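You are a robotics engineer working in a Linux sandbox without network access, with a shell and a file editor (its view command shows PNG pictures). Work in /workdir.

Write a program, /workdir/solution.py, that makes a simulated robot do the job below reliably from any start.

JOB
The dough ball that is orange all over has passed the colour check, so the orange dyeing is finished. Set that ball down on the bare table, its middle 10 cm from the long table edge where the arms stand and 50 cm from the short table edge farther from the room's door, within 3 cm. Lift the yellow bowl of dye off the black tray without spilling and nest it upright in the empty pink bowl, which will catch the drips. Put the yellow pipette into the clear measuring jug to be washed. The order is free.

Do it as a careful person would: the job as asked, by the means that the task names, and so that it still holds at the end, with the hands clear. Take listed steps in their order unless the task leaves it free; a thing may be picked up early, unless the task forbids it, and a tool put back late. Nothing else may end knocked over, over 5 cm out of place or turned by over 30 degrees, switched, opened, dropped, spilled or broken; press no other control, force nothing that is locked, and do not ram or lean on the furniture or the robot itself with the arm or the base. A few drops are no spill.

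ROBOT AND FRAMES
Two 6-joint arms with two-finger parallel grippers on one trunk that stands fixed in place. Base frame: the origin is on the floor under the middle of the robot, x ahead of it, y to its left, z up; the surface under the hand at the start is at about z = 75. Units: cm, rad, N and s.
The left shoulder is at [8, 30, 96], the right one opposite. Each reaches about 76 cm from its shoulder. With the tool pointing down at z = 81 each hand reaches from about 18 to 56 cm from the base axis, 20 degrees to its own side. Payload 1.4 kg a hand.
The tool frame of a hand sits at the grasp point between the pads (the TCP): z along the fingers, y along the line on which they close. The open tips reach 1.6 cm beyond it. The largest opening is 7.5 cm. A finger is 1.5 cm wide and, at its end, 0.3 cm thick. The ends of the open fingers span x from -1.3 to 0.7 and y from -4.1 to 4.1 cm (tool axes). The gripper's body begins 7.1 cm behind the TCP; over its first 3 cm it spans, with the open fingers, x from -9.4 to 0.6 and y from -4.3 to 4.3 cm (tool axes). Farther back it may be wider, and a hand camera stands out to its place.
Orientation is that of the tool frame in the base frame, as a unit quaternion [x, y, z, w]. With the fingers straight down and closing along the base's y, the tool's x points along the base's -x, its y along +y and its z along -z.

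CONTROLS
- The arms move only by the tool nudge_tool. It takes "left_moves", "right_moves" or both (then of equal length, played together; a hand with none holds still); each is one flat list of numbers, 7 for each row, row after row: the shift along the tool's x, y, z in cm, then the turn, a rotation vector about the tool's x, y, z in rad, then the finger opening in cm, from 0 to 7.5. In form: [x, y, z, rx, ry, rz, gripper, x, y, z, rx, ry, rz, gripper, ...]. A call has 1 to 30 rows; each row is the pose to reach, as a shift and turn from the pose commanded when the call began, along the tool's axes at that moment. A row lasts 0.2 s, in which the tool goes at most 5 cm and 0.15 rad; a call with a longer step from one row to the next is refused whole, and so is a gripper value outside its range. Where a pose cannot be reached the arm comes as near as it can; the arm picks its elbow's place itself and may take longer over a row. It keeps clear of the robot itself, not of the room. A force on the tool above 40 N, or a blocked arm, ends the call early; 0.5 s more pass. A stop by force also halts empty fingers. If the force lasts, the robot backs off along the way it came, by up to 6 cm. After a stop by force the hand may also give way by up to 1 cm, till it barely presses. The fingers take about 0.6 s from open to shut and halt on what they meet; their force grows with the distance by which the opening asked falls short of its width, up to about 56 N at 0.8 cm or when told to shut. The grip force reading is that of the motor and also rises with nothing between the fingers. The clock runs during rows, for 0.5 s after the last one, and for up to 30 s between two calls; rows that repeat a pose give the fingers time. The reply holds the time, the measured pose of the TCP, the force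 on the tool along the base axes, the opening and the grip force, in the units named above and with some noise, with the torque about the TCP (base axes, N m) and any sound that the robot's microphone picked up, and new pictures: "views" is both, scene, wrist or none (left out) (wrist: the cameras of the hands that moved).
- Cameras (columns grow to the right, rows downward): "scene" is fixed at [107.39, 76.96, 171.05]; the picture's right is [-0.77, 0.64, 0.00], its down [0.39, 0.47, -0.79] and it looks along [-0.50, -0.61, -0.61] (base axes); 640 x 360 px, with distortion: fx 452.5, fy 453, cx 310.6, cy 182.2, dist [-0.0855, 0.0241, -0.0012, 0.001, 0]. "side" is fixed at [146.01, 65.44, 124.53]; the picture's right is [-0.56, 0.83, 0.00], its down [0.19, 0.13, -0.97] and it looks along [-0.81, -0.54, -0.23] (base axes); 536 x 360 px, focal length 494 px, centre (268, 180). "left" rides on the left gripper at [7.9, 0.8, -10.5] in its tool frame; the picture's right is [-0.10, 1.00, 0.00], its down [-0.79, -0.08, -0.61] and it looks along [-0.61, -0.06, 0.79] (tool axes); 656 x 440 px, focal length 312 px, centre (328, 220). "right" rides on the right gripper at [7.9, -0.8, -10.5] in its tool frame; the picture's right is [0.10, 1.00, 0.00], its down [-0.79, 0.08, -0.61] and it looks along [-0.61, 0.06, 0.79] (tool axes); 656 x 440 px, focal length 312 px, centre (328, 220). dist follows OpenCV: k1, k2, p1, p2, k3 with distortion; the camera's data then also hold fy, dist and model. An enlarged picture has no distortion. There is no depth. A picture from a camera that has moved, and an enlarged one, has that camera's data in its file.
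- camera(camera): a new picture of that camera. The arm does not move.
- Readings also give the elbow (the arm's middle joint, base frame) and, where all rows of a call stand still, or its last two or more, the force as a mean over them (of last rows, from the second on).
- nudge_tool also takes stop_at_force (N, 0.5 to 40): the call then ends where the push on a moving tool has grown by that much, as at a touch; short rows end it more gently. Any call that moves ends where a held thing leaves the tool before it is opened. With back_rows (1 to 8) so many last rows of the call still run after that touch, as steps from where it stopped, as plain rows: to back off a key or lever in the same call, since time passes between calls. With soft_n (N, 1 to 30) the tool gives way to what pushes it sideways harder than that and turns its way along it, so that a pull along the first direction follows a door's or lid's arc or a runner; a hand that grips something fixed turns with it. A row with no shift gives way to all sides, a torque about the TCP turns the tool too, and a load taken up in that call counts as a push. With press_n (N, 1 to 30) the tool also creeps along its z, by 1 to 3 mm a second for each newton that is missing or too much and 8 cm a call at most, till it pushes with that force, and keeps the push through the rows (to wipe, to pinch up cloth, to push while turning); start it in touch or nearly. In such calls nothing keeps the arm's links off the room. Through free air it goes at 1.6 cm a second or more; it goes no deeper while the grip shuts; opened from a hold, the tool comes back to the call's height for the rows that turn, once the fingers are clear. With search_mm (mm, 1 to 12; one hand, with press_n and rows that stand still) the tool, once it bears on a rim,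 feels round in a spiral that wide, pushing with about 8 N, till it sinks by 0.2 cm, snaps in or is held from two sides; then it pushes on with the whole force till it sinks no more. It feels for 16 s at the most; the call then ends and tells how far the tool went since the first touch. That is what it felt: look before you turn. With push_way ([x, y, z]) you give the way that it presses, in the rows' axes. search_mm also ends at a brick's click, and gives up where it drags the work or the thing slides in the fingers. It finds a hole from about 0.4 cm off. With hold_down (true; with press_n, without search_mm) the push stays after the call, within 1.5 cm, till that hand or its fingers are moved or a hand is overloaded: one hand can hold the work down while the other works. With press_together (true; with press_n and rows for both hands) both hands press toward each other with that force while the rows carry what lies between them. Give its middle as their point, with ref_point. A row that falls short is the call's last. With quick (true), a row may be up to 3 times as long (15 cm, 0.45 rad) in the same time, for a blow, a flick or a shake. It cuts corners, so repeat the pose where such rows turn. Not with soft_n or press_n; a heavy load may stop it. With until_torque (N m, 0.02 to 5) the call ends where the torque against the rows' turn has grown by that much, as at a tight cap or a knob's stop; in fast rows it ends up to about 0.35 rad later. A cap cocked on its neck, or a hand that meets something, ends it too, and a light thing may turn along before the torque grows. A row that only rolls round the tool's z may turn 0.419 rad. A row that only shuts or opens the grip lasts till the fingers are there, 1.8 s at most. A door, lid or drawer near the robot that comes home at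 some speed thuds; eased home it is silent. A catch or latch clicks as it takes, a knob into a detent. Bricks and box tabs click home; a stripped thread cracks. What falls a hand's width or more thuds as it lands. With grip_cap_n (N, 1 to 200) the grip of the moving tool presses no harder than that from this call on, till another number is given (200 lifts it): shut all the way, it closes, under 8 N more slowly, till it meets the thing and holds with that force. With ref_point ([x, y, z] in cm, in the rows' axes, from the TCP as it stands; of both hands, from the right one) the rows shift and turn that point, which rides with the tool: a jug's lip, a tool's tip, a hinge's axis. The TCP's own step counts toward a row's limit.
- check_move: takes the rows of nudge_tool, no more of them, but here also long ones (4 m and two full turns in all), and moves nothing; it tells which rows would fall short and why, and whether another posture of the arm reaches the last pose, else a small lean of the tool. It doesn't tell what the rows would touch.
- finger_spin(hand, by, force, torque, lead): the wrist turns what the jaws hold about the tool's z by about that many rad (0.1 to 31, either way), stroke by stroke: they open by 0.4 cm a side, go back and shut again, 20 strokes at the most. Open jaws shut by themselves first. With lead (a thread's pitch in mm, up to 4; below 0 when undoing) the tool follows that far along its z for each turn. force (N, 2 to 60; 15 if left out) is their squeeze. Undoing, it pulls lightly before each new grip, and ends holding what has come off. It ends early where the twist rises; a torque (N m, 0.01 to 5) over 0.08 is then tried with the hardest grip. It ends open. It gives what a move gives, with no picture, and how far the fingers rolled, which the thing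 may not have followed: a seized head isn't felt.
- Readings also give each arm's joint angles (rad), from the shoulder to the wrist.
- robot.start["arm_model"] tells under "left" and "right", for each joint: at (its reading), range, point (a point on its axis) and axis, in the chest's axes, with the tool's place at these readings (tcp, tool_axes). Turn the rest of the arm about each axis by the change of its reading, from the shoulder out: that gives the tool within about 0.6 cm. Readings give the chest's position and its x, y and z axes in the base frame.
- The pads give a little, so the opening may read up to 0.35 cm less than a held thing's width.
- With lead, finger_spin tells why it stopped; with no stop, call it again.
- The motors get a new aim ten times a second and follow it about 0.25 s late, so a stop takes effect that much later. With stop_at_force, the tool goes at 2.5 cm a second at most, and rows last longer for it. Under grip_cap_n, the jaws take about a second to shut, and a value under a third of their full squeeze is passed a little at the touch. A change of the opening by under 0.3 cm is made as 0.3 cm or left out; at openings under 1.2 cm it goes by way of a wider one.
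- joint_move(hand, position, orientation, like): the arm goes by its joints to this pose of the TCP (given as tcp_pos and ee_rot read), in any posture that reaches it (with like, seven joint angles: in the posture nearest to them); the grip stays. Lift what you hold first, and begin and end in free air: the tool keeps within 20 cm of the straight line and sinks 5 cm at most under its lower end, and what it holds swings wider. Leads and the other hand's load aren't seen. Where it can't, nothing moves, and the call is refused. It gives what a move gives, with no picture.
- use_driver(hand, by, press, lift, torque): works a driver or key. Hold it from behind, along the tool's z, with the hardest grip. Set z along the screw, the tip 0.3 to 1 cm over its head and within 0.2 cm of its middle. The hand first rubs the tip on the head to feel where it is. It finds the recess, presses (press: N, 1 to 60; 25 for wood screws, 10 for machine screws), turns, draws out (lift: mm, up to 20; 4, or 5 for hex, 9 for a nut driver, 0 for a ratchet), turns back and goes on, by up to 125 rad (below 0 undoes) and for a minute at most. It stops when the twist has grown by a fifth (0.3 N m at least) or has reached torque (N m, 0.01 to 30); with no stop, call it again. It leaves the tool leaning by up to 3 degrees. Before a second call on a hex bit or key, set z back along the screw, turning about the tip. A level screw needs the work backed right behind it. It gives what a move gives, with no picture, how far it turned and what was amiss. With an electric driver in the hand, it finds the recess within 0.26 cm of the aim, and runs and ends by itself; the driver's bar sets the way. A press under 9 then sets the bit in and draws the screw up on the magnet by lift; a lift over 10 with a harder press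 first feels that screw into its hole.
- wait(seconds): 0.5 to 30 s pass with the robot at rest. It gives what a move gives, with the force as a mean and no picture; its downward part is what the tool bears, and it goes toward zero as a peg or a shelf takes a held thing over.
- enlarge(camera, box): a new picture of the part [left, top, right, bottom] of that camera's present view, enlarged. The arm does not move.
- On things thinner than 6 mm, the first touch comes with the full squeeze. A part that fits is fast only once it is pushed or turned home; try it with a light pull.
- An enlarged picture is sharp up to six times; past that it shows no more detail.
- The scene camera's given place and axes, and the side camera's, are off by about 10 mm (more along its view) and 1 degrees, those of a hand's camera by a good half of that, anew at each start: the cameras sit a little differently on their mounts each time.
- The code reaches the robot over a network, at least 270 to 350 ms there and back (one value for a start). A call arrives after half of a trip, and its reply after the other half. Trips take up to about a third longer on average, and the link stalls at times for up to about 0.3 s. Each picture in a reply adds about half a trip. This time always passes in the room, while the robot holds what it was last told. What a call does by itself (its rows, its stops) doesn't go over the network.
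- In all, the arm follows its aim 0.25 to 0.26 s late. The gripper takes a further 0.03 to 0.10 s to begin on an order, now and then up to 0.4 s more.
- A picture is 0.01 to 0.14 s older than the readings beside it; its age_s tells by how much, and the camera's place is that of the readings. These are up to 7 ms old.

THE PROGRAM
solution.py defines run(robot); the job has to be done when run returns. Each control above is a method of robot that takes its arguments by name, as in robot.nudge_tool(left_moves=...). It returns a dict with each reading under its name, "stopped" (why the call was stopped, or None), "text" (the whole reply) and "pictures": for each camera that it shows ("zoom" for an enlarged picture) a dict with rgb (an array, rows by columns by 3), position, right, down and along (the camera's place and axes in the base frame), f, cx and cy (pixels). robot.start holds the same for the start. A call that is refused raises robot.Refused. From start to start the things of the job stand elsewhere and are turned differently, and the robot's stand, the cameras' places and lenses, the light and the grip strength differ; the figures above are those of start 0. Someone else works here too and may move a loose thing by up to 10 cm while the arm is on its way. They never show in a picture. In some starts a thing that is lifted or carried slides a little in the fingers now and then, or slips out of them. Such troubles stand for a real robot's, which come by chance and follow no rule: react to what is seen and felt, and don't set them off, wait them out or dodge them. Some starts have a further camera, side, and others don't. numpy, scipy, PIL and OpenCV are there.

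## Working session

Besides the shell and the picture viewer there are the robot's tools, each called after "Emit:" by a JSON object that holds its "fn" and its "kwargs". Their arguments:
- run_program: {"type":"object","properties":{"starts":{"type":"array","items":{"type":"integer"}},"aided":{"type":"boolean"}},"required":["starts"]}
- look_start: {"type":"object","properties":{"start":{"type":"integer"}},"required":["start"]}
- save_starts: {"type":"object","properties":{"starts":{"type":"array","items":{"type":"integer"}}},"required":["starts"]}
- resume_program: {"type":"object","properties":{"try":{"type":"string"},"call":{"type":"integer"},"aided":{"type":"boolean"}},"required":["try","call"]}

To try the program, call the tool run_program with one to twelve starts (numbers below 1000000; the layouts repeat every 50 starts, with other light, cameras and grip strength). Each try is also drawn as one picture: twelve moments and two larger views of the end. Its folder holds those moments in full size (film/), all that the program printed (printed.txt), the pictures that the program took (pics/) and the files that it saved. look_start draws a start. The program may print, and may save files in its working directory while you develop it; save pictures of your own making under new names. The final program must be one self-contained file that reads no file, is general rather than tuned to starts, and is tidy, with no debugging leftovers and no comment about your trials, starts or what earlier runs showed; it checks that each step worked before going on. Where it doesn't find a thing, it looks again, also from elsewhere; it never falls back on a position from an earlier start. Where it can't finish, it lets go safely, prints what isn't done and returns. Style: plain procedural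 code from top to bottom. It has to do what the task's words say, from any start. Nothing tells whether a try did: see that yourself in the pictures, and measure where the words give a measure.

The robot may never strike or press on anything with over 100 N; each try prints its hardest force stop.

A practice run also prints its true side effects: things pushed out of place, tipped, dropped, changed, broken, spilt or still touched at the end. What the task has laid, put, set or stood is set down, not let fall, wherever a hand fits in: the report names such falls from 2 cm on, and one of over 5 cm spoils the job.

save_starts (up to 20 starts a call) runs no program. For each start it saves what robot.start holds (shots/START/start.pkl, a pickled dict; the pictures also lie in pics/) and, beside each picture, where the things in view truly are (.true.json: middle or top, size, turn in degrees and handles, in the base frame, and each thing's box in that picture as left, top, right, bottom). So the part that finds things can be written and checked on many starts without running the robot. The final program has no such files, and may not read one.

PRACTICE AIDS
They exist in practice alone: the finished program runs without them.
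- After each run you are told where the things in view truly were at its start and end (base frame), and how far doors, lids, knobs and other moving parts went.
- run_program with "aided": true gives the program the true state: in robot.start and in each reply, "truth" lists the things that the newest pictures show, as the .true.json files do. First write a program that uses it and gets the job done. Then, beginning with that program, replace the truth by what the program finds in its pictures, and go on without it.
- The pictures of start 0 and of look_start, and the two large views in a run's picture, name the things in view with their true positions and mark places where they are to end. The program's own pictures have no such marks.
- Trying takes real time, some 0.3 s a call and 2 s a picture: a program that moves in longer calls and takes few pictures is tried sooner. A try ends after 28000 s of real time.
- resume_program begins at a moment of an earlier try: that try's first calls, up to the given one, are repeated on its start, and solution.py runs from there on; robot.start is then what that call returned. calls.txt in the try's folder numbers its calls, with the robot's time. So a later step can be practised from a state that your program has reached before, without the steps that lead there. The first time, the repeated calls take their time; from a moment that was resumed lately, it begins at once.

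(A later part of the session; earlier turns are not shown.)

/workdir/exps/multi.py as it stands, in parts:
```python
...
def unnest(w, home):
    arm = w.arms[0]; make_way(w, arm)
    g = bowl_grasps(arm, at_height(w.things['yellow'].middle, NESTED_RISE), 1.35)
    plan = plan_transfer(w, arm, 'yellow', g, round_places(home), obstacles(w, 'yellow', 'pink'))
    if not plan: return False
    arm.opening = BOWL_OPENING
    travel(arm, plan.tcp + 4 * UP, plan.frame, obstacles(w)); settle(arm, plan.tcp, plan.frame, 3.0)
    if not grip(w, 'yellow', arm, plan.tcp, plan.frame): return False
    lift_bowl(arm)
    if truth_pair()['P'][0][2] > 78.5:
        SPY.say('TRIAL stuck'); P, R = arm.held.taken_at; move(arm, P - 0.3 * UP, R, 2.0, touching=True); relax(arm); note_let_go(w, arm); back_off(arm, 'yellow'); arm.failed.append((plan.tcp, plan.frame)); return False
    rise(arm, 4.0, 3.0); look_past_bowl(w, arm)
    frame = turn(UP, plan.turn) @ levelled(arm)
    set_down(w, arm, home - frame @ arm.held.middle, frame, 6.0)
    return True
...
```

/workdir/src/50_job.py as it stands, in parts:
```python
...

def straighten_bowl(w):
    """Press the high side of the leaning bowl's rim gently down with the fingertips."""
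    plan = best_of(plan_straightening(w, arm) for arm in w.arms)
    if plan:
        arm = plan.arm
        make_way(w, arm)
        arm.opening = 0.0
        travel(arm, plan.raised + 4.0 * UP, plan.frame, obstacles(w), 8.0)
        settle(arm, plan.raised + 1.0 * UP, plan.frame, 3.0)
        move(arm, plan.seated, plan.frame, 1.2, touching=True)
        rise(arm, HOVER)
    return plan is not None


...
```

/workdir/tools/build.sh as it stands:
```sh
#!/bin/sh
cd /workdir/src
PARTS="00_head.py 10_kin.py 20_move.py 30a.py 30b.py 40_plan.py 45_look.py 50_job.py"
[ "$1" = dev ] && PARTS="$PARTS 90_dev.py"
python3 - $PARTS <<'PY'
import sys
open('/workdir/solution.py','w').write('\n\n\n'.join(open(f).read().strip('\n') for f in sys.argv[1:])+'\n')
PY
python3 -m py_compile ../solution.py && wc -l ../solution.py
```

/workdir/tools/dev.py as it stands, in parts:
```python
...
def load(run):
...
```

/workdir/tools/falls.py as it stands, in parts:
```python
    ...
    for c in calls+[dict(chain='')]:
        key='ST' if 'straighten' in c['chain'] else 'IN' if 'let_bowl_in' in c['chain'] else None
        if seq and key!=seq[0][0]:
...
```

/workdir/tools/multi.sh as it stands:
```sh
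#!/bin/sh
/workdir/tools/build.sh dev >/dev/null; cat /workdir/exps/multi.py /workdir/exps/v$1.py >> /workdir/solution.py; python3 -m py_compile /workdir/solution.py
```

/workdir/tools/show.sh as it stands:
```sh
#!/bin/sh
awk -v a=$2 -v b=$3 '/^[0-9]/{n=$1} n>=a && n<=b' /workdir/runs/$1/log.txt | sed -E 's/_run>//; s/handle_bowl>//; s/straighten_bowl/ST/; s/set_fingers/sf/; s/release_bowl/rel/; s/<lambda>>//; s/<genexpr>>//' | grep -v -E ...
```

```bash
cd /workdir && for r in 051_start157 052_start219 053_start203; do echo $r; tools/show.sh $r 0 999 | grep -v -E "ball|jug|pipette"; done
```

```text
051_start157
      TRUE yellow [51.  35.9 80.4] 91.0 10
      TRUE pink [51.  35.8 77.7] 96.0 
   PLAN_BOWL resumed
156 449.3 l bowl_in_pink>face>travel 4 [37.2 34.6 95.7] D37.3 t13 r-3 F [-4  0 -1] gap 7.49 0.1  
157 None camera left bowl_in_pink
   NOTE_NESTED None
      lean [ 3.98 -8.28] centre [51.21 35.77 80.03] pink [51.28 35.62 75.  ]
   PLAN_STRAIGHTENING arm=left score=2.0
158 456.8 l ST>travel 30 [48.9 41.1 89.2] D44.3 t2 r-97 F [-6 -2 -1] gap 0.0 17.6  
159 458.7 l ST>travel 5 [49.2 41.2 89.2] D44.6 t1 r-100 F [-5 -2 -1] gap 0.0 17.2  
160 461.7 l ST>settle>settle>move 11 [49.3 41.1 86.2] D43.5 t2 r-100 F [-1 -1  2] gap 0.0 18.3  
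         settled [ 0.06 -0.02  0.04] 0.4 at [49.07 40.32 86.3 ]
161 466.6 l ST>move 20 [49.2 41.4 83.6] D42.8 t1 r-100 F [0 0 3] gap 0.0 17.6  
      TRUE yellow [50.9 35.9 79.3] 97.0 
         miss [ 0.1 -0.   0.1] 0.3 sag [ 0.1 -0.1  0. ]
162 469.9 l ST>rise>move 12 [49.1 41.5 90.6] D45.2 t1 r-99 F [ 3  1 -1] gap 0.0 17.7  
052_start219
      TRUE yellow [40.4 28.  80.5] 92.0 13
      TRUE pink [40.5 27.8 77.7] -22.0 
   PLAN_BOWL resumed
134 398.7 l bowl_in_pink>face>travel 4 [30.  28.6 95.7] D31.6 t14 r-1 F [1 2 2] gap 7.46 0.0  
135 None camera left bowl_in_pink
   NOTE_NESTED None
      lean [10.23 -9.09] centre [40.66 27.96 80.36] pink [40.85 27.79 75.  ]
   PLAN_STRAIGHTENING arm=left score=2.0
136 404.0 l ST>travel 17 [36.8 31.6 90. ] D36.2 t2 r39 F [-5 -1  0] gap 1.11 0.1  
137 407.1 l ST>settle>settle>move 11 [36.9 31.4 86.8] D34.5 t3 r38 F [0 1 1] gap 0.0 19.9  
         settled [-0.01  0.08 -0.15] 0.3 at [36.85 31.41 86.84]
138 412.8 l ST>move 24 [36.5 31.8 83.7] D32.9 t3 r39 F [ 1 -1  2] gap 0.0 20.0  
      TRUE yellow [40.6 27.7 79.3] 99.0 
         miss [ 0.  -0.1  0.1] 0.2 sag [ 0.  -0.1  0.1]
139 416.1 l ST>rise>move 12 [36.4 31.9 91. ] D36.0 t3 r39 F [ 0 -1 -2] gap 0.0 19.5  
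053_start203
      TRUE yellow [45.6 34.7 80.8] 85.0 19
      TRUE pink [45.8 34.4 77.7] 86.0 
   PLAN_BOWL resumed
110 338.4 l bowl_in_pink>face>travel 4 [31.5 33.6 96. ] D33.5 t12 r-1 F [2 0 1] gap 7.47 0.2  
111 None camera left bowl_in_pink
   NOTE_NESTED None
      lean [  7.99 -15.71] centre [45.92 34.71 80.27] pink [46.07 34.42 75.  ]
   PLAN_STRAIGHTENING arm=left score=2.0
112 345.9 l ST>travel 30 [43.4 38.8 90.1] D40.2 t2 r-95 F [-5 -1  0] gap 0.0 14.7  
113 348.0 l ST>travel 6 [44.  39.1 89.9] D40.5 t1 r-99 F [-3 -1  0] gap 0.0 15.6  
114 351.0 l ST>settle>settle>move 11 [43.9 38.9 86.9] D38.9 t1 r-99 F [0 0 1] gap 0.0 15.9  
         settled [ 0.07 -0.02 -0.14] 0.5 at [43.96 38.69 87.1 ]
115 357.1 l ST>move 26 [43.5 39.7 83.6] D37.6 t1 r-97 F [ 0 -1  1] gap 0.0 15.3  
      TRUE yellow [46.  34.4 79.3] 86.0 
         miss [0.  0.  0.1] 0.4 sag [ 0.1 -0.1  0.2]
116 360.3 l ST>rise>move 12 [43.4 39.8 90.4] D40.3 t1 r-97 F [ 0 -2 -2] gap 0.0 15.9  
```

```bash
cd /workdir && sed -i 's/arm.held.taken_at/arm.held.put_back/; s/look_past_bowl(w, arm)/look_at_held_bowl(arm)/' exps/multi.py && tools/multi.sh 0 && grep -c . solution.py
```

```text
1347
```

Emit:
{"fn": "run_program", "kwargs": {"starts": [100,102,104,106,110,112,119,129,135,157], "aided": true}}

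```text
start 100: the program ran to its end; ended at 1617 s after 582 calls; force stops 0; side effects: pink bowl was pushed out of place; picture: runs/054_start100/film.png
truly, at the start (base frame, cm): all-orange dough ball middle [63.0, 20.0, 77.7], turned 90.0 degrees; craft table middle [102.0, 20.0, 37.5], turned 90.0 degrees; plastic bowl middle [66.0, 9.0, 78.0], turned 90.0 degrees; plastic bowl middle [46.2, 30.7, 77.7], turned 88.0 degrees; yellow pipette middle [45.0, 7.3, 75.5], turned -90.0 degrees; measuring jug middle [65.5, -20.0, 82.2], turned 0.0 degrees; scrap of dried leaf middle [50.8, 18.2, 75.2], turned 90.0 degrees; dark dried chickpea middle [51.3, 9.8, 75.3], turned 90.0 degrees; dark dried chickpea middle [50.1, 7.9, 75.4], turned 90.0 degrees; steel mixing bowl middle [57.0, -54.0, 80.2], turned 90.0 degrees; yellow pipette bulb middle [45.4, 1.9, 75.7], slid to -0.0 (shut 0.0, open 0.6); orange-dotted dough ball middle [70.5, 22.0, 77.4], turned 90.0 degrees; dark dried chickpea middle [59.4, -4.1, 75.4], turned 90.0 degrees; lid middle [47.5, 67.0, 86.1], turned 98.0 degrees; orange-flecked dough ball middle [72.5, 13.2, 77.4], turned 90.0 degrees; dye bottle middle [47.5, 67.0, 80.8], turned 98.0 degrees
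truly, at the end (base frame, cm): all-orange dough ball middle [50.4, -22.3, 77.4], turned 45.0 degrees; craft table middle [102.0, 20.0, 37.5], turned 90.0 degrees; plastic bowl middle [43.1, 24.3, 79.3], turned -177.0 degrees; plastic bowl middle [43.1, 24.3, 77.7], turned -117.0 degrees; yellow pipette middle [45.0, 7.3, 75.5], turned -90.0 degrees; measuring jug middle [65.5, -20.0, 82.2], turned 0.0 degrees; scrap of dried leaf middle [50.8, 18.2, 75.2], turned 90.0 degrees; steel mixing bowl middle [57.0, -54.0, 80.2], turned 90.0 degrees
truly, parts that move: yellow pipette bulb slides from 0 (shut) to 6 (open) mm: -0 at the start, -0 to -0 on the way, -0 at the end; kitchen scale tare button slides from 0 (shut) to 2 (open) mm: -0 at the start, -0 to -0 on the way, -0 at the end; red-stained pipette bulb slides from 0 (shut) to 6 (open) mm: -0 at the start, -0 to -0 on the way, -0 at the end

start 102: the program ran to its end; ended at 615 s after 223 calls; force stops 0; side effects: none; picture: runs/054_start102/film.png
truly, at the start (base frame, cm): all-orange dough ball middle [58.0, 25.0, 77.7], turned 90.0 degrees; craft table middle [97.0, 25.0, 37.5], turned 90.0 degrees; plastic bowl middle [61.0, 14.0, 78.0], turned 90.0 degrees; plastic bowl middle [41.1, 37.3, 77.7], turned 86.0 degrees; yellow pipette middle [40.0, 6.6, 75.5], turned 88.0 degrees; measuring jug middle [60.5, -15.0, 82.2], turned 0.0 degrees; scrap of dried leaf middle [45.8, 23.2, 75.2], turned 90.0 degrees; dark dried chickpea middle [46.3, 14.8, 75.3], turned 90.0 degrees; yellow pipette bulb middle [39.8, 12.0, 75.7], slid to -0.0 (shut 0.0, open 0.6); dark dried chickpea middle [45.1, 12.9, 75.4], turned 90.0 degrees; steel mixing bowl middle [52.0, -49.0, 80.2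], turned 90.0 degrees; orange-dotted dough ball middle [65.5, 27.0, 77.4], turned 90.0 degrees; orange-flecked dough ball middle [67.5, 18.2, 77.4], turned 90.0 degrees; split dough ball middle [72.1, 33.1, 77.4], turned 90.0 degrees; kitchen scale middle [72.0, -29.5, 75.9], turned 94.0 degrees; dark dried chickpea middle [54.4, 0.9, 75.4], turned 90.0 degrees
truly, at the end (base frame, cm): all-orange dough ball middle [45.4, -17.1, 77.4], turned 78.0 degrees; craft table middle [97.0, 25.0, 37.5], turned 90.0 degrees; plastic bowl middle [43.7, 37.5, 79.3], turned 12.0 degrees; plastic bowl middle [43.7, 37.5, 77.7], turned 72.0 degrees; yellow pipette middle [40.0, 6.6, 75.5], turned 88.0 degrees; measuring jug middle [60.5, -15.0, 82.2], turned 0.0 degrees; scrap of dried leaf middle [45.8, 23.2, 75.2], turned 90.0 degrees; steel mixing bowl middle [52.0, -49.0, 80.2], turned 90.0 degrees; yellow pipette bulb middle [39.8, 12.0, 75.7], slid to -0.0 (shut 0.0, open 0.6); dark dried chickpea middle [46.3, 14.8, 75.3], turned 90.0 degrees; dark dried chickpea middle [45.1, 12.9, 75.4], turned 90.0 degrees; lid middle [42.5, 72.0, 86.1], turned 98.0 degrees; orange-dotted dough ball middle [65.5, 27.0, 77.4], turned 90.0 degrees; dye bottle middle [42.5, 72.0, 80.8], turned 98.0 degrees
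truly, parts that move: yellow pipette bulb slides from 0 (shut) to 6 (open) mm: -0 at the start, -0 to -0 on the way, -0 at the end; kitchen scale tare button slides from 0 (shut) to 2 (open) mm: -0 at the start, -0 to -0 on the way, -0 at the end; red-stained pipette bulb slides from 0 (shut) to 6 (open) mm: -0 at the start, -0 to -0 on the way, -0 at the end
A move was cut short: stopped in row 7 (left hand): the held thing left the tool; the commanded pose is now the measured one

start 104: the program ran to its end; ended at 1059 s after 390 calls; force stops 1, the hardest at 40 N; side effects: pink bowl tipped; pink bowl was pushed out of place; picture: runs/054_start104/film.png
truly, at the start (base frame, cm): all-orange dough ball middle [63.0, 20.0, 77.7], turned 90.0 degrees; craft table middle [102.0, 20.0, 37.5], turned 90.0 degrees; plastic bowl middle [66.0, 9.0, 78.0], turned 90.0 degrees; plastic bowl middle [46.2, 32.6, 77.7], turned -168.0 degrees; yellow pipette middle [47.2, -11.1, 75.5], turned -65.0 degrees; measuring jug middle [65.5, -20.0, 82.2], turned 0.0 degrees; scrap of dried leaf middle [50.8, 18.2, 75.2], turned 90.0 degrees; yellow pipette bulb middle [49.8, -15.9, 75.7], slid to -0.0 (shut 0.0, open 0.6); dark dried chickpea middle [51.3, 9.8, 75.3], turned 90.0 degrees; dark dried chickpea middle [50.1, 7.9, 75.4], turned 90.0 degrees; steel mixing bowl middle [57.0, -54.0, 80.2], turned 90.0 degrees; orange-dotted dough ball middle [70.5, 22.0, 77.4], turned 90.0 degrees; dark dried chickpea middle [59.4, -4.1, 75.4], turned 90.0 degrees; orange-flecked dough ball middle [72.5, 13.2, 77.4], turned 90.0 degrees; split dough ball middle [77.1, 28.1, 77.4], turned 90.0 degrees; kitchen scale middle [77.0, -34.5, 75.9], turned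 94.0 degrees
truly, at the end (base frame, cm): all-orange dough ball middle [50.8, -22.3, 77.4], turned 46.0 degrees; craft table middle [102.0, 20.0, 37.5], turned 90.0 degrees; plastic bowl middle [45.0, 28.8, 77.7], turned -106.0 degrees; plastic bowl middle [53.1, 29.3, 80.0], turned -83.0 degrees; yellow pipette middle [47.2, -11.1, 75.5], turned -65.0 degrees; measuring jug middle [65.5, -20.0, 82.2], turned 0.0 degrees; dark dried chickpea middle [50.1, 7.9, 75.4], turned 90.0 degrees; dark dried chickpea middle [51.3, 9.8, 75.3], turned 90.0 degrees; scrap of dried leaf middle [50.8, 18.2, 75.2], turned 90.0 degrees; lid middle [47.5, 67.0, 86.1], turned 98.0 degrees; dark dried chickpea middle [59.4, -4.1, 75.4], turned 90.0 degrees; dye bottle middle [47.5, 67.0, 80.8], turned 98.0 degrees; orange-dotted dough ball middle [70.5, 22.0, 77.4], turned 90.0 degrees; orange-flecked dough ball middle [72.5, 13.2, 77.4], turned 90.0 degrees
truly, parts that move: yellow pipette bulb slides from 0 (shut) to 6 (open) mm: -0 at the start, -0 to -0 on the way, -0 at the end; kitchen scale tare button slides from 0 (shut) to 2 (open) mm: -0 at the start, -0 to -0 on the way, -0 at the end; red-stained pipette bulb slides from 0 (shut) to 6 (open) mm: -0 at the start, -0 to -0 on the way, -0 at the end
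A move was cut short: stopped in row 8 (left hand): the held thing left the tool; the commanded pose is now the measured one
A move was cut short: stopped in row 10 (left hand): the force on the tool passed its limit at 40 N (the readings are from after the stop); the commanded pose is now the measured one
A move was cut short: the hand is blocked

start 106: the program ran to its end; ended at 1664 s after 589 calls; force stops 0; side effects: spilled 3 ml or g; pink bowl was pushed out of place; something was spilt; picture: runs/054_start106/film.png
truly, at the start (base frame, cm): all-orange dough ball middle [68.0, 20.0, 77.7], turned 90.0 degrees; craft table middle [107.0, 20.0, 37.5], turned 90.0 degrees; plastic bowl middle [71.0, 9.0, 78.0], turned 90.0 degrees; plastic bowl middle [50.8, 32.9, 77.7], turned 112.0 degrees; yellow pipette middle [50.3, 3.6, 75.5], turned 88.0 degrees; measuring jug middle [70.5, -20.0, 82.2], turned 0.0 degrees; yellow pipette bulb middle [50.1, 9.0, 75.7], slid to -0.0 (shut 0.0, open 0.6); dark dried chickpea middle [55.1, 7.9, 75.4], turned 90.0 degrees; steel mixing bowl middle [62.0, -54.0, 80.2], turned 90.0 degrees; dark dried chickpea middle [64.4, -4.1, 75.4], turned 90.0 degrees; orange-dotted dough ball middle [75.5, 22.0, 77.4], turned 90.0 degrees; lid middle [52.5, 67.0, 86.1], turned 98.0 degrees; dye bottle middle [52.5, 67.0, 80.8], turned 98.0 degrees; orange-flecked dough ball middle [77.5, 13.2, 77.4], turned 90.0 degrees; split dough ball middle [82.1, 28.1, 77.4], turned 90.0 degrees; kitchen scale middle [82.0, -34.5, 75.9], turned 94.0 degrees
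truly, at the end (base frame, cm): all-orange dough ball middle [55.5, -21.7, 77.4], turned 75.0 degrees; craft table middle [107.0, 20.0, 37.5], turned 90.0 degrees; plastic bowl middle [47.9, 27.3, 79.3], turned -151.0 degrees; plastic bowl middle [47.9, 27.3, 77.7], turned -51.0 degrees; yellow pipette middle [50.3, 3.6, 75.5], turned 88.0 degrees; measuring jug middle [70.5, -20.0, 82.2], turned 0.0 degrees; scrap of dried leaf middle [55.8, 18.2, 75.2], turned 90.0 degrees; yellow pipette bulb middle [50.1, 9.0, 75.7], slid to -0.0 (shut 0.0, open 0.6); dark dried chickpea middle [55.1, 7.9, 75.4], turned 90.0 degrees; orange-dotted dough ball middle [75.5, 22.0, 77.4], turned 90.0 degrees; lid middle [52.5, 67.0, 86.1], turned 98.0 degrees; dye bottle middle [52.5, 67.0, 80.8], turned 98.0 degrees; orange-flecked dough ball middle [77.5, 13.2, 77.4], turned 90.0 degrees; steel mixing bowl middle [62.0, -54.0, 80.2], turned 90.0 degrees; split dough ball middle [82.1, 28.1, 77.4], turned 90.0 degrees; dark dried chickpea middle [64.4, -4.1, 75.4], turned 90.0 degrees
truly, parts that move: yellow pipette bulb slides from 0 (shut) to 6 (open) mm: -0 at the start, -0 to -0 on the way, -0 at the end; red-stained pipette bulb slides from 0 (shut) to 6 (open) mm: -0 at the start, -0 to -0 on the way, -0 at the end; kitchen scale tare button slides from 0 (shut) to 2 (open) mm: -0 at the start, -0 to -0 on the way, -0 at the end
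A move was cut short: the hand is blocked

start 110: the program ran to its end; ended at 1627 s after 608 calls; force stops 0; side effects: spilled 24 ml or g; pink bowl was pushed out of place; something was spilt; picture: runs/054_start110/film.png
truly, at the start (base frame, cm): all-orange dough ball middle [63.0, 20.0, 77.7], turned 90.0 degrees; craft table middle [102.0, 20.0, 37.5], turned 90.0 degrees; plastic bowl middle [66.0, 9.0, 78.0], turned 90.0 degrees; plastic bowl middle [45.0, 30.3, 77.7], turned -97.0 degrees; yellow pipette middle [45.0, 3.8, 75.5], turned 104.0 degrees; measuring jug middle [65.5, -20.0, 82.2], turned 0.0 degrees; scrap of dried leaf middle [50.8, 18.2, 75.2], turned 90.0 degrees; yellow pipette bulb middle [43.4, 9.0, 75.7], slid to -0.0 (shut 0.0, open 0.6); dark dried chickpea middle [51.3, 9.8, 75.3], turned 90.0 degrees; dark dried chickpea middle [50.1, 7.9, 75.4], turned 90.0 degrees; steel mixing bowl middle [57.0, -54.0, 80.2], turned 90.0 degrees; orange-dotted dough ball middle [70.5, 22.0, 77.4], turned 90.0 degrees; dark dried chickpea middle [59.4, -4.1, 75.4], turned 90.0 degrees; lid middle [47.5, 67.0, 86.1], turned 98.0 degrees; orange-flecked dough ball middle [72.5, 13.2, 77.4], turned 90.0 degrees; dye bottle middle [47.5, 67.0, 80.8], turned 98.0 degrees
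truly, at the end (base frame, cm): all-orange dough ball middle [50.3, -22.2, 77.4], turned 60.0 degrees; craft table middle [102.0, 20.0, 37.5], turned 90.0 degrees; plastic bowl middle [44.9, 23.0, 79.3], turned -147.0 degrees; plastic bowl middle [44.9, 23.0, 77.7], turned -147.0 degrees; yellow pipette middle [45.0, 3.8, 75.5], turned 104.0 degrees; measuring jug middle [65.5, -20.0, 82.2], turned 0.0 degrees; steel mixing bowl middle [57.0, -54.0, 80.2], turned 90.0 degrees; orange-dotted dough ball middle [70.5, 22.0, 77.4], turned 90.0 degrees
truly, parts that move: yellow pipette bulb slides from 0 (shut) to 6 (open) mm: -0 at the start, -0 to -0 on the way, -0 at the end; red-stained pipette bulb slides from 0 (shut) to 6 (open) mm: -0 at the start, -0 to -0 on the way, -0 at the end; kitchen scale tare button slides from 0 (shut) to 2 (open) mm: -0 at the start, -0 to -0 on the way, -0 at the end

start 112: the program ran to its end; ended at 455 s after 165 calls; force stops 0; side effects: pink bowl was pushed out of place; something was spilt; picture: runs/054_start112/film.png
truly, at the start (base frame, cm): all-orange dough ball middle [63.0, 25.0, 77.7], turned 90.0 degrees; craft table middle [102.0, 25.0, 37.5], turned 90.0 degrees; plastic bowl middle [66.0, 14.0, 78.0], turned 90.0 degrees; plastic bowl middle [45.4, 37.2, 77.7], turned 14.0 degrees; yellow pipette middle [46.8, 4.9, 75.5], turned 141.0 degrees; measuring jug middle [65.5, -15.0, 82.2], turned 0.0 degrees; scrap of dried leaf middle [50.8, 23.2, 75.2], turned 90.0 degrees; dark dried chickpea middle [51.3, 14.8, 75.3], turned 90.0 degrees; dark dried chickpea middle [50.1, 12.9, 75.4], turned 90.0 degrees; yellow pipette bulb middle [42.3, 7.9, 75.7], slid to -0.0 (shut 0.0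, open 0.6); steel mixing bowl middle [57.0, -49.0, 80.2], turned 90.0 degrees; orange-dotted dough ball middle [70.5, 27.0, 77.4], turned 90.0 degrees; orange-flecked dough ball middle [72.5, 18.2, 77.4], turned 90.0 degrees; dark dried chickpea middle [59.4, 0.9, 75.4], turned 90.0 degrees; kitchen scale middle [77.0, -29.5, 75.9], turned 94.0 degrees; split dough ball middle [77.1, 33.1, 77.4], turned 90.0 degrees
truly, at the end (base frame, cm): all-orange dough ball middle [50.9, -17.0, 77.4], turned 52.0 degrees; craft table middle [102.0, 25.0, 37.5], turned 90.0 degrees; plastic bowl middle [43.1, 36.0, 81.0], turned 63.0 degrees; plastic bowl middle [43.5, 35.9, 77.7], turned 173.0 degrees; yellow pipette middle [46.8, 4.9, 75.5], turned 141.0 degrees; measuring jug middle [65.5, -15.0, 82.2], turned 0.0 degrees; scrap of dried leaf middle [50.8, 23.2, 75.2], turned 90.0 degrees; steel mixing bowl middle [57.0, -49.0, 80.2], turned 90.0 degrees; yellow pipette bulb middle [42.3, 7.9, 75.7], slid to -0.0 (shut 0.0, open 0.6); dark dried chickpea middle [50.1, 12.9, 75.4], turned 90.0 degrees; lid middle [47.5, 72.0, 86.1], turned 98.0 degrees; dye bottle middle [47.5, 72.0, 80.8], turned 98.0 degrees
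truly, parts that move: yellow pipette bulb slides from 0 (shut) to 6 (open) mm: -0 at the start, -0 to -0 on the way, -0 at the end; kitchen scale tare button slides from 0 (shut) to 2 (open) mm: -0 at the start, -0 to -0 on the way, -0 at the end; red-stained pipette bulb slides from 0 (shut) to 6 (open) mm: -0 at the start, -0 to -0 on the way, -0 at the end
A move was cut short: stopped in row 5 (left hand): the held thing left the tool; the commanded pose is now the measured one

start 119: the program ran to its end; ended at 1596 s after 590 calls; force stops 0; side effects: none; picture: runs/054_start119/film.png
truly, at the start (base frame, cm): all-orange dough ball middle [58.0, 20.0, 77.7], turned 90.0 degrees; craft table middle [97.0, 20.0, 37.5], turned 90.0 degrees; plastic bowl middle [61.0, 9.0, 78.0], turned 90.0 degrees; plastic bowl middle [40.5, 28.0, 77.7], turned -23.0 degrees; yellow pipette middle [45.9, -8.7, 75.5], turned 105.0 degrees; measuring jug middle [60.5, -20.0, 82.2], turned 0.0 degrees; scrap of dried leaf middle [45.8, 18.2, 75.2], turned 90.0 degrees; dark dried chickpea middle [46.3, 9.8, 75.3], turned 90.0 degrees; dark dried chickpea middle [45.1, 7.9, 75.4], turned 90.0 degrees; steel mixing bowl middle [52.0, -54.0, 80.2], turned 90.0 degrees; orange-dotted dough ball middle [65.5, 22.0, 77.4], turned 90.0 degrees; yellow pipette bulb middle [44.1, -3.6, 75.7], slid to -0.0 (shut 0.0, open 0.6); dark dried chickpea middle [54.4, -4.1, 75.4], turned 90.0 degrees; split dough ball middle [72.1, 28.1, 77.4], turned 90.0 degrees; orange-flecked dough ball middle [67.5, 13.2, 77.4], turned 90.0 degrees; kitchen scale middle [72.0, -34.5, 75.9], turned 94.0 degrees
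truly, at the end (base frame, cm): all-orange dough ball middle [46.0, -21.7, 77.4], turned 44.0 degrees; craft table middle [97.0, 20.0, 37.5], turned 90.0 degrees; plastic bowl middle [39.7, 26.4, 79.6], turned -128.0 degrees; plastic bowl middle [39.7, 26.4, 77.7], turned -41.0 degrees; yellow pipette middle [45.9, -8.7, 75.5], turned 105.0 degrees; measuring jug middle [60.5, -20.0, 82.2], turned 0.0 degrees; scrap of dried leaf middle [45.8, 18.2, 75.2], turned 90.0 degrees; steel mixing bowl middle [52.0, -54.0, 80.2], turned 90.0 degrees; dark dried chickpea middle [45.1, 7.9, 75.4], turned 90.0 degrees; yellow pipette bulb middle [44.1, -3.6, 75.7], slid to -0.0 (shut 0.0, open 0.6); orange-dotted dough ball middle [65.5, 22.0, 77.4], turned 90.0 degrees; dye bottle middle [42.5, 67.0, 80.8], turned 98.0 degrees
truly, parts that move: yellow pipette bulb slides from 0 (shut) to 6 (open) mm: -0 at the start, -0 to -0 on the way, -0 at the end; kitchen scale tare button slides from 0 (shut) to 2 (open) mm: -0 at the start, -0 to -0 on the way, -0 at the end; red-stained pipette bulb slides from 0 (shut) to 6 (open) mm: -0 at the start, -0 to -0 on the way, -0 at the end

start 129: the program ran to its end; ended at 1559 s after 573 calls; force stops 0; side effects: pink bowl was pushed out of place; picture: runs/054_start129/film.png
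truly, at the start (base frame, cm): all-orange dough ball middle [58.0, 25.0, 77.7], turned 90.0 degrees; craft table middle [97.0, 25.0, 37.5], turned 90.0 degrees; plastic bowl middle [61.0, 14.0, 78.0], turned 90.0 degrees; plastic bowl middle [40.7, 36.3, 77.7], turned 9.0 degrees; yellow pipette middle [37.3, -8.3, 75.5], turned 88.0 degrees; measuring jug middle [60.5, -15.0, 82.2], turned 0.0 degrees; scrap of dried leaf middle [45.8, 23.2, 75.2], turned 90.0 degrees; dark dried chickpea middle [46.3, 14.8, 75.3], turned 90.0 degrees; dark dried chickpea middle [45.1, 12.9, 75.4], turned 90.0 degrees; steel mixing bowl middle [52.0, -49.0, 80.2], turned 90.0 degrees; orange-dotted dough ball middle [65.5, 27.0, 77.4], turned 90.0 degrees; orange-flecked dough ball middle [67.5, 18.2, 77.4], turned 90.0 degrees; split dough ball middle [72.1, 33.1, 77.4], turned 90.0 degrees; kitchen scale middle [72.0, -29.5, 75.9], turned 94.0 degrees; dark dried chickpea middle [54.4, 0.9, 75.4], turned 90.0 degrees; blue-patched dough ball middle [72.2, 19.9, 77.5], turned 90.0 degrees
truly, at the end (base frame, cm): all-orange dough ball middle [45.0, -16.4, 77.4], turned 74.0 degrees; craft table middle [97.0, 25.0, 37.5], turned 90.0 degrees; plastic bowl middle [38.8, 31.6, 79.3], turned 163.0 degrees; plastic bowl middle [38.8, 31.6, 77.7], turned -97.0 degrees; yellow pipette middle [37.3, -8.3, 75.5], turned 88.0 degrees; measuring jug middle [60.5, -15.0, 82.2], turned 0.0 degrees; scrap of dried leaf middle [45.8, 23.2, 75.2], turned 90.0 degrees; steel mixing bowl middle [52.0, -49.0, 80.2], turned 90.0 degrees; dark dried chickpea middle [45.1, 12.9, 75.4], turned 90.0 degrees; orange-dotted dough ball middle [65.5, 27.0, 77.4], turned 90.0 degrees; orange-flecked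 dough ball middle [67.9, 18.5, 77.4], turned 82.0 degrees; dark dried chickpea middle [54.4, 0.9, 75.4], turned 90.0 degrees
truly, parts that move: yellow pipette bulb slides from 0 (shut) to 6 (open) mm: -0 at the start, -0 to -0 on the way, -0 at the end; kitchen scale tare button slides from 0 (shut) to 2 (open) mm: -0 at the start, -0 to -0 on the way, -0 at the end; red-stained pipette bulb slides from 0 (shut) to 6 (open) mm: -0 at the start, -0 to -0 on the way, -0 at the end

start 135: the program ran to its end; ended at 1652 s after 598 calls; force stops 0; side effects: pink bowl was pushed out of place; picture: runs/054_start135/film.png
truly, at the start (base frame, cm): all-orange dough ball middle [63.0, 15.0, 77.7], turned 90.0 degrees; craft table middle [102.0, 15.0, 37.5], turned 90.0 degrees; plastic bowl middle [66.0, 4.0, 78.0], turned 90.0 degrees; plastic bowl middle [47.3, 23.0, 77.7], turned -92.0 degrees; yellow pipette middle [43.9, -5.3, 75.5], turned 114.0 degrees; measuring jug middle [65.5, -25.0, 82.2], turned 0.0 degrees; scrap of dried leaf middle [50.8, 13.2, 75.2], turned 90.0 degrees; dark dried chickpea middle [51.3, 4.8, 75.3], turned 90.0 degrees; dark dried chickpea middle [59.4, -9.1, 75.4], turned 90.0 degrees; dark dried chickpea middle [50.1, 2.9, 75.4], turned 90.0 degrees; yellow pipette bulb middle [41.4, -0.5, 75.7], slid to -0.0 (shut 0.0, open 0.6); lid middle [47.5, 62.0, 86.1], turned 98.0 degrees; dye bottle middle [47.5, 62.0, 80.8], turned 98.0 degrees; steel mixing bowl middle [57.0, -59.0, 80.2], turned 90.0 degrees; orange-dotted dough ball middle [70.5, 17.0, 77.4], turned 90.0 degrees; lid middle [48.7, 68.8, 86.1], turned 80.0 degrees
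truly, at the end (base frame, cm): all-orange dough ball middle [50.1, -27.5, 77.4], turned 75.0 degrees; craft table middle [102.0, 15.0, 37.5], turned 90.0 degrees; plastic bowl middle [45.2, 15.5, 79.3], turned 165.0 degrees; plastic bowl middle [45.2, 15.5, 77.7], turned -155.0 degrees; yellow pipette middle [43.9, -5.3, 75.5], turned 114.0 degrees; measuring jug middle [65.5, -25.0, 82.2], turned 0.0 degrees; scrap of dried leaf middle [50.8, 13.2, 75.2], turned 90.0 degrees; dark dried chickpea middle [50.1, 2.9, 75.4], turned 90.0 degrees; steel mixing bowl middle [57.0, -59.0, 80.2], turned 90.0 degrees; orange-dotted dough ball middle [70.5, 17.0, 77.4], turned 90.0 degrees
truly, parts that move: yellow pipette bulb slides from 0 (shut) to 6 (open) mm: -0 at the start, -0 to -0 on the way, -0 at the end; red-stained pipette bulb slides from 0 (shut) to 6 (open) mm: -0 at the start, -0 to -0 on the way, -0 at the end

start 157: the program ran to its end; ended at 774 s after 280 calls; force stops 0; side effects: pink bowl was pushed out of place; something was spilt; picture: runs/054_start157/film.png
truly, at the start (base frame, cm): all-orange dough ball middle [68.0, 20.0, 77.7], turned 90.0 degrees; craft table middle [107.0, 20.0, 37.5], turned 90.0 degrees; plastic bowl middle [71.0, 9.0, 78.0], turned 90.0 degrees; plastic bowl middle [51.1, 36.1, 77.7], turned 87.0 degrees; yellow pipette middle [53.3, -3.6, 75.5], turned -88.0 degrees; measuring jug middle [70.5, -20.0, 82.2], turned 0.0 degrees; scrap of dried leaf middle [55.8, 18.2, 75.2], turned 90.0 degrees; yellow pipette bulb middle [53.8, -9.0, 75.7], slid to -0.0 (shut 0.0, open 0.6); dark dried chickpea middle [56.3, 9.8, 75.3], turned 90.0 degrees; dark dried chickpea middle [55.1,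 7.9, 75.4], turned 90.0 degrees; steel mixing bowl middle [62.0, -54.0, 80.2], turned 90.0 degrees; orange-dotted dough ball middle [75.5, 22.0, 77.4], turned 90.0 degrees; lid middle [52.5, 67.0, 86.1], turned 98.0 degrees; dye bottle middle [52.5, 67.0, 80.8], turned 98.0 degrees; orange-flecked dough ball middle [77.5, 13.2, 77.4], turned 90.0 degrees; split dough ball middle [82.1, 28.1, 77.4], turned 90.0 degrees
truly, at the end (base frame, cm): all-orange dough ball middle [55.3, -22.3, 77.4], turned 89.0 degrees; craft table middle [107.0, 20.0, 37.5], turned 90.0 degrees; plastic bowl middle [52.9, 31.3, 79.3], turned 5.0 degrees; plastic bowl middle [52.9, 31.3, 77.7], turned 85.0 degrees; yellow pipette middle [53.3, -3.6, 75.5], turned -88.0 degrees; measuring jug middle [70.5, -20.0, 82.2], turned 0.0 degrees; scrap of dried leaf middle [55.8, 18.2, 75.2], turned 90.0 degrees; dark dried chickpea middle [55.1, 7.9, 75.4], turned 90.0 degrees; lid middle [52.5, 67.0, 86.1], turned 98.0 degrees; steel mixing bowl middle [62.0, -54.0, 80.2], turned 90.0 degrees; dye bottle middle [52.5, 67.0, 80.8], turned 98.0 degrees; orange-dotted dough ball middle [75.5, 22.0, 77.4], turned 90.0 degrees; yellow pipette bulb middle [53.8, -9.0, 75.7], slid to -0.0 (shut 0.0, open 0.6)
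truly, parts that move: yellow pipette bulb slides from 0 (shut) to 6 (open) mm: -0 at the start, -0 to -0 on the way, -0 at the end; red-stained pipette bulb slides from 0 (shut) to 6 (open) mm: -0 at the start, -0 to -0 on the way, -0 at the end; kitchen scale tare button slides from 0 (shut) to 2 (open) mm: -0 at the start, -0 to -0 on the way, -0 at the end
A move was cut short: stopped in row 7 (left hand): the held thing left the tool; the commanded pose is now the measured one
```

```bash
cd /workdir && for d in runs/054_*; do echo "== $d"; grep -h TRIAL $d/log.txt | sed 's/TRIAL //; s/let_bowl_in/IN/; s/straighten_bowl/  ST/' | tr '\n' '|' ; echo; done; python3 tools/falls.py 054
```

```text
== runs/054_start100
IN 78 shift 0.3 yaw 1 end 80.5 t13|  ST 87 shift 0.2 yaw 0 end 79.3 t0|IN 143 shift 0.3 yaw -2 end 80.5 t14|  ST 152 shift 0.1 yaw 0 end 79.3 t0|IN 206 shift 0.2 yaw 0 end 80.5 t14|  ST 215 shift 0.1 yaw 0 end 79.3 t0|IN 271 shift 0.1 yaw 1 end 80.6 t14|  ST 280 shift 1.0 yaw 7 end 79.3 t0|IN 336 shift 0.2 yaw 2 end 80.6 t14|  ST 345 shift 0.1 yaw -2 end 79.3 t0|IN 402 shift 0.3 yaw 3 end 80.6 t15|  ST 410 shift 0.1 yaw -1 end 79.3 t0|IN 464 shift 0.1 yaw -1 end 79.3 t0|IN 519 shift 0.1 yaw 3 end 80.6 t14|  ST 527 shift 0.6 yaw -6 end 79.6 t0|IN 580 shift 0.4 yaw 0 end 79.3 t0|fin|
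== runs/054_start102
IN 78 shift 0.1 yaw 1 end 80.7 t14|  ST 87 shift 0.2 yaw 1 end 79.3 t0|IN 142 shift 0.3 yaw 1 end 79.5 t0|IN 213 shift 0.0 yaw 0 end 80.5 t14|  ST 221 shift 0.1 yaw 0 end 79.3 t0|dropped|
== runs/054_start104
IN 78 shift 0.3 yaw -1 end 79.3 t0|IN 132 shift 0.2 yaw -1 end 80.6 t14|  ST 141 shift 0.4 yaw -3 end 79.3 t0|IN 197 shift 0.4 yaw 2 end 80.7 t15|  ST 206 shift 0.1 yaw 1 end 79.3 t0|IN 262 shift 0.4 yaw 1 end 80.5 t15|  ST 271 shift 0.1 yaw 0 end 79.3 t0|IN 332 shift 0.3 yaw 2 end 80.6 t14|  ST 341 shift 0.3 yaw -1 end 79.6 t0|dropped|
== runs/054_start106
IN 91 shift 0.2 yaw 1 end 80.5 t12|  ST 100 shift 0.1 yaw 0 end 79.3 t0|stuck|IN 209 shift 0.3 yaw 1 end 80.5 t12|  ST 218 shift 0.1 yaw 1 end 79.4 t0|stuck|IN 291 shift 0.3 yaw 2 end 80.3 t12|  ST 300 shift 0.0 yaw 0 end 79.3 t0|stuck|stuck|IN 390 shift 0.3 yaw 1 end 80.4 t12|  ST 399 shift 0.1 yaw -1 end 79.3 t0|stuck|IN 471 shift 0.4 yaw -1 end 79.3 t0|IN 525 shift 0.2 yaw 0 end 80.6 t14|  ST 534 shift 0.0 yaw 0 end 79.3 t0|stuck|stuck|stuck|fin|
== runs/054_start110
IN 97 shift 0.2 yaw 2 end 80.7 t17|  ST 106 shift 0.1 yaw -2 end 79.3 t0|IN 163 shift 0.2 yaw 2 end 80.8 t17|  ST 172 shift 0.1 yaw 0 end 79.3 t0|IN 232 shift 0.2 yaw 2 end 80.6 t14|  ST 240 shift 0.0 yaw -2 end 79.3 t0|IN 294 shift 0.2 yaw 3 end 80.5 t14|  ST 302 shift 0.5 yaw -2 end 79.3 t0|IN 358 shift 0.1 yaw 1 end 79.3 t0|IN 412 shift 0.3 yaw 1 end 80.6 t15|  ST 421 shift 1.4 yaw -2 end 79.3 t0|IN 475 shift 0.3 yaw 0 end 80.5 t12|  ST 483 shift 0.4 yaw 2 end 79.5 t0|IN 536 shift 0.3 yaw 6 end 80.5 t13|  ST 544 shift 0.1 yaw -1 end 79.3 t0|IN 598 shift 0.3 yaw -1 end 80.6 t13|  ST 606 shift 0.2 yaw 1 end 79.3 t0|fin|
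== runs/054_start112
IN 78 shift 0.1 yaw -1 end 79.3 t0|IN 132 shift 0.3 yaw 0 end 80.6 t14|  ST 141 shift 0.1 yaw 2 end 79.3 t0|dropped|
== runs/054_start119
IN 79 shift 0.1 yaw 0 end 79.3 t0|IN 133 shift 0.1 yaw 0 end 80.8 t17|  ST 141 shift 0.1 yaw 0 end 79.3 t0|IN 193 shift 0.1 yaw 0 end 80.4 t11|  ST 201 shift 0.4 yaw -6 end 79.3 t0|IN 255 shift 0.1 yaw -1 end 80.7 t15|  ST 263 shift 0.1 yaw 1 end 79.4 t0|IN 317 shift 0.1 yaw 0 end 80.5 t12|  ST 325 shift 0.3 yaw -3 end 79.3 t0|IN 379 shift 0.1 yaw 0 end 80.7 t16|  ST 387 shift 0.4 yaw 5 end 79.6 t0|IN 441 shift 0.1 yaw 0 end 80.6 t15|  ST 449 shift 0.1 yaw 0 end 79.3 t0|stuck|IN 519 shift 0.1 yaw 0 end 80.5 t14|  ST 527 shift 0.1 yaw -1 end 79.3 t0|IN 580 shift 0.1 yaw 0 end 80.6 t13|  ST 588 shift 0.1 yaw 1 end 79.6 t0|fin|
== runs/054_start129
IN 76 shift 0.2 yaw 0 end 79.6 t0|IN 131 shift 0.1 yaw 1 end 80.7 t17|  ST 139 shift 0.2 yaw -2 end 79.3 t0|IN 194 shift 0.1 yaw 1 end 79.3 t0|IN 248 shift 0.1 yaw 0 end 79.3 t0|stuck|stuck|IN 334 shift 0.1 yaw 0 end 80.6 t14|  ST 342 shift 0.1 yaw 0 end 79.6 t0|IN 396 shift 0.1 yaw 0 end 80.7 t15|  ST 404 shift 0.2 yaw 0 end 79.3 t0|IN 458 shift 0.1 yaw -2 end 79.3 t0|IN 510 shift 0.4 yaw 1 end 79.3 t0|IN 563 shift 0.2 yaw 0 end 80.6 t15|  ST 571 shift 0.1 yaw -1 end 79.3 t0|fin|
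== runs/054_start135
IN 94 shift 0.1 yaw -1 end 79.3 t0|IN 148 shift 0.3 yaw 1 end 80.6 t14|  ST 156 shift 0.1 yaw 0 end 79.6 t0|IN 211 shift 0.3 yaw 1 end 80.4 t13|  ST 220 shift 0.2 yaw 2 end 79.3 t0|IN 279 shift 0.4 yaw 5 end 79.3 t0|IN 337 shift 0.2 yaw 1 end 80.6 t14|  ST 345 shift 0.1 yaw -4 end 79.5 t0|IN 401 shift 0.4 yaw 2 end 80.5 t13|  ST 410 shift 0.4 yaw -1 end 79.6 t0|IN 468 shift 0.1 yaw 0 end 80.6 t14|  ST 478 shift 0.1 yaw 2 end 79.3 t0|IN 533 shift 0.4 yaw 1 end 80.6 t14|  ST 541 shift 0.0 yaw 0 end 79.6 t0|IN 596 shift 0.1 yaw 4 end 79.3 t0|fin|
== runs/054_start157
IN 92 shift 0.4 yaw 1 end 79.3 t0|stuck|stuck|IN 186 shift 0.4 yaw -2 end 80.5 t14|  ST 195 shift 0.1 yaw -1 end 79.3 t0|IN 268 shift 0.1 yaw 1 end 80.5 t13|  ST 277 shift 0.0 yaw 0 end 79.3 t0|dropped|
IN fall -1 0.3 n 47 big 0 median shift 0.0 yaw 0
IN fall 0.9 1.2 n 7 big 0 median shift 0.3 yaw 1
IN fall 1.2 5 n 10 big 0 median shift 0.0 yaw 0
ST fall -1 0.3 n 47 big 0 median shift 0.0 yaw 0
```

```bash
cd /workdir && grep -H -E "left the tool|passed its limit" runs/054_*/log.txt | cut -c1-220; for s in 106 110; do echo == $s; awk '/^[0-9]/{n=$1;c=$4} /TRUE yellow \[/{ if ($NF+0>17 && NF>=7 ) print n,c,$0}' runs/054_start$s/log.txt | cut -c1-160 | head -40; done; tools/show.sh 054_start110 412 424
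```

```text
runs/054_start102/log.txt:155 431.1 l _run><genexpr>><lambda>>unnest>lift_bowl>move 11 [36.  38.  86.2] D26.3 t19 r-66 F [ 1 -1  0] gap 0.0 45.0 stopped in row 7 (left hand): the held thing left the tool; the commanded p
runs/054_start104/log.txt:356 976.0 l _run><genexpr>><lambda>>unnest>lift_bowl>move 11 [40.8 29.3 86.5] D30.1 t27 r72 F [1 0 0] gap 0.0 41.7 stopped in row 8 (left hand): the held thing left the tool; the commanded pose 
runs/054_start104/log.txt:372 1014.2 l _run><genexpr>><lambda>>unnest>lift_bowl>move 11 [41.2 30.6 86.5] D26.3 t22 r103 F [1 0 0] gap 0.38 57.9 stopped in row 10 (left hand): the force on the tool passed its limit at 40 
runs/054_start112/log.txt:157 438.0 l _run><genexpr>><lambda>>unnest>rise>move 14 [39.  37.3 88.2] D28.7 t17 r101 F [ 0  0 -1] gap 0.0 44.2 stopped in row 5 (left hand): the held thing left the tool; the commanded pose i
runs/054_start157/log.txt:210 583.6 l _run><genexpr>><lambda>>unnest>lift_bowl>move 11 [45.4 33.3 85.8] D32.0 t32 r70 F [0 0 1] gap 0.0 45.1 stopped in row 7 (left hand): the held thing left the tool; the commanded pose 
== 106
178 _run><genexpr>><lambda>>unnest>set_down>back_off>set_fingers       TRUE yellow [70.8  9.1 78. ] 58.0 
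195 _run>handle_bowl>grip>shut_on>set_fingers       TRUE yellow [70.9  8.8 78. ] 57.0 
== 110
82 _run>handle_bowl>grip>shut_on>set_fingers       TRUE yellow [65.8  9.3 78. ] 89.0 
412 1101.1 l nest_bowl>let_bowl_in>back_off>rise>move 10 [41.  29.6 90. ] D31.2 t29 r-25 F [ 0  0 -1] gap 3.0 0.1  
TRIAL let_bowl_in 412 shift 0.3 yaw 1 end 80.6 t15
413 1105.5 l bowl_done>bowl_in_pink>face>travel 18 [30.  27.4 95.9] D32.6 t11 r1 F [ 0  0 -2] gap 7.51 0.0  
414 None camera left bowl_done>bowl_in_pink
   NOTE_NESTED None
      lean [  6.19 -12.82] centre [44.15 25.74 80.38] pink [44.27 25.5  75.  ]
   BOWL_DONE False
415 1107.7 l bowl_in_pink>face>travel 4 [29.9 27.8 95.7] D32.4 t11 r0 F [2 0 1] gap 7.51 0.1  
416 None camera left bowl_in_pink
   NOTE_NESTED None
      lean [  6.93 -12.51] centre [44.07 25.77 80.41] pink [44.19 25.54 75.  ]
   PLAN_STRAIGHTENING arm=left score=2.0
417 1115.1 l ST>travel 30 [40.3 29.8 90.4] D36.6 t1 r-98 F [-6 -1 -1] gap 0.0 0.1  
418 1117.9 l ST>travel 10 [41.7 29.8 89.7] D37.0 t2 r-112 F [-4  1 -1] gap 0.0 0.0  
419 1120.7 l ST>settle>settle>move 10 [41.9 29.8 86.9] D35.7 t1 r-113 F [-1  1  1] gap 0.0 0.1  
         settled [ 0.06  0.02 -0.05] 0.4 at [41.83 29.93 87.04]
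420 1126.5 l ST>move 25 [41.5 30.5 83.4] D34.3 t2 r-111 F [ 0 -1  2] gap 0.0 0.0  
      TRUE yellow [44.7 24.4 79.3] -72.0 
      TRUE pink [44.7 24.4 77.7] -152.0 
         miss [-0.1  0.  -0.1] 0.4 sag [0.1 0.1 0.1]
421 1129.7 l ST>rise>move 12 [41.4 30.5 90.5] D37.1 t2 r-111 F [ 0 -1 -2] gap 0.0 0.1  
TRIAL ST 421 shift 1.4 yaw -2 end 79.3 t0
422 1136.6 l bowl_done>bowl_in_pink>face>travel 30 [30.8 28.  95.5] D33.1 t10 r-7 F [4 0 1] gap 7.51 0.0  
423 1139.0 l bowl_done>bowl_in_pink>face>travel 8 [29.8 27.9 95.8] D32.5 t11 r1 F [3 0 1] gap 7.51 0.2  
424 None camera left bowl_done>bowl_in_pink
   NOTE_NESTED None
      lean [1.06 0.5 ] centre [44.68 24.36 79.31] pink [44.7  24.37 75.  ]
   BOWL_DONE True
```

```bash
cd /workdir && python3 - <<'EOF'
import pickle
K=pickle.load(open('runs/054_start110/log.pkl','rb'))
print(len(K)); k=K[-1]
for t in k['truth']:
    if 'bowl' in t['name']: print(t)
names={}
for k in K:
    for t in k.get('truth',[]): names.setdefault(t['name'],k['n'])
print(names)
EOF
ls runs/054_start110/pics | wc -l; awk '/^[0-9]/{n=$1;c=$4} /TRUE yellow \[/{ s=$0; sub(/.*\] /,"",s); split(s,a," "); if (a[2]+0>6) print n,c,$0}' runs/054_start110/log.txt | sed 's/_run>//; s/<genexpr>><lambda>>//' | cut -c1-150
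```

```text
112
{'name': 'plastic bowl', 'centre': [44.9, 23.0, 79.3], 'size': [11.9, 11.7, 5.5], 'yaw': -147.0, 'tilt': 0, 'foot_top_z': [76.6, 82.0]}
{'name': 'plastic bowl', 'centre': [44.9, 23.0, 77.7], 'size': [11.6, 11.4, 5.5], 'yaw': -147.0, 'tilt': 0, 'foot_top_z': [75.0, 80.5]}
{'name': 'steel mixing bowl', 'centre': [57.0, -54.0, 80.2], 'size': [22.0, 21.7, 10.5], 'yaw': 90.0, 'tilt': 0, 'foot_top_z': [75.0, 85.5]}
{'all-orange dough ball': 4, 'craft table': 4, 'plastic bowl': 4, 'yellow pipette': 4, 'measuring jug': 4, 'steel mixing bowl': 4, 'scrap of dried leaf': 4, 'yellow pipette bulb': 4, 'lid': 4, 'dark dried chickpea': 4, 'dye bottle': 4, 'kitchen scale': 4, 'orange-dotted dough ball': 8, 'orange-flecked dough ball': 8, 'dented dough ball': 8, 'blue-patched dough ball': 8, 'flat-sided dough ball': 8, 'split dough ball': 10, 'blue-striped dough ball': 28, 'red-stained pipette bulb': 28, 'orange and pink dough ball': 28, 'plain dough ball': 47}
232
91 handle_bowl>nest_bowl>let_bowl_in>move       TRUE yellow [44.9 30.3 81.5] 88.0 16
93 handle_bowl>nest_bowl>let_bowl_in>move       TRUE yellow [44.7 30.4 80.7] 87.0 17
157 handle_bowl>nest_bowl>let_bowl_in>move       TRUE yellow [45.9 27.9 81.5] 31.0 16
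159 handle_bowl>nest_bowl>let_bowl_in>move       TRUE yellow [45.8 27.8 80.8] 31.0 17
226 handle_bowl>nest_bowl>let_bowl_in>move       TRUE yellow [45.4 27.2 81. ] 8.0 14
228 handle_bowl>nest_bowl>let_bowl_in>move       TRUE yellow [45.2 27.1 80.6] 9.0 14
288 handle_bowl>nest_bowl>let_bowl_in>move       TRUE yellow [45.  26.4 81.3] -16.0 13
290 handle_bowl>nest_bowl>let_bowl_in>move       TRUE yellow [44.7 26.4 80.5] -17.0 14
352 handle_bowl>nest_bowl>let_bowl_in>move       TRUE yellow [44.3 26.5 80.9] -38.0 14
354 handle_bowl>nest_bowl>let_bowl_in>move       TRUE yellow [44.2 26.5 80.6] -37.0 14
406 handle_bowl>nest_bowl>let_bowl_in>move       TRUE yellow [44.  25.9 81.1] -66.0 14
408 handle_bowl>nest_bowl>let_bowl_in>move       TRUE yellow [43.9 25.9 80.6] -66.0 15
470 handle_bowl>nest_bowl>let_bowl_in>move       TRUE yellow [44.9 24.5 81. ] -100.0 13
471 handle_bowl>nest_bowl>let_bowl_in>move       TRUE yellow [44.9 24.4 80.5] -101.0 13
530 handle_bowl>nest_bowl>let_bowl_in>move       TRUE yellow [44.7 23.9 81. ] -122.0 14
532 handle_bowl>nest_bowl>let_bowl_in>move       TRUE yellow [44.7 23.8 80.5] -122.0 14
592 handle_bowl>nest_bowl>let_bowl_in>move       TRUE yellow [44.6 23.5 81. ] -155.0 14
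594 handle_bowl>nest_bowl>let_bowl_in>move       TRUE yellow [44.7 23.4 80.6] -155.0 14
```

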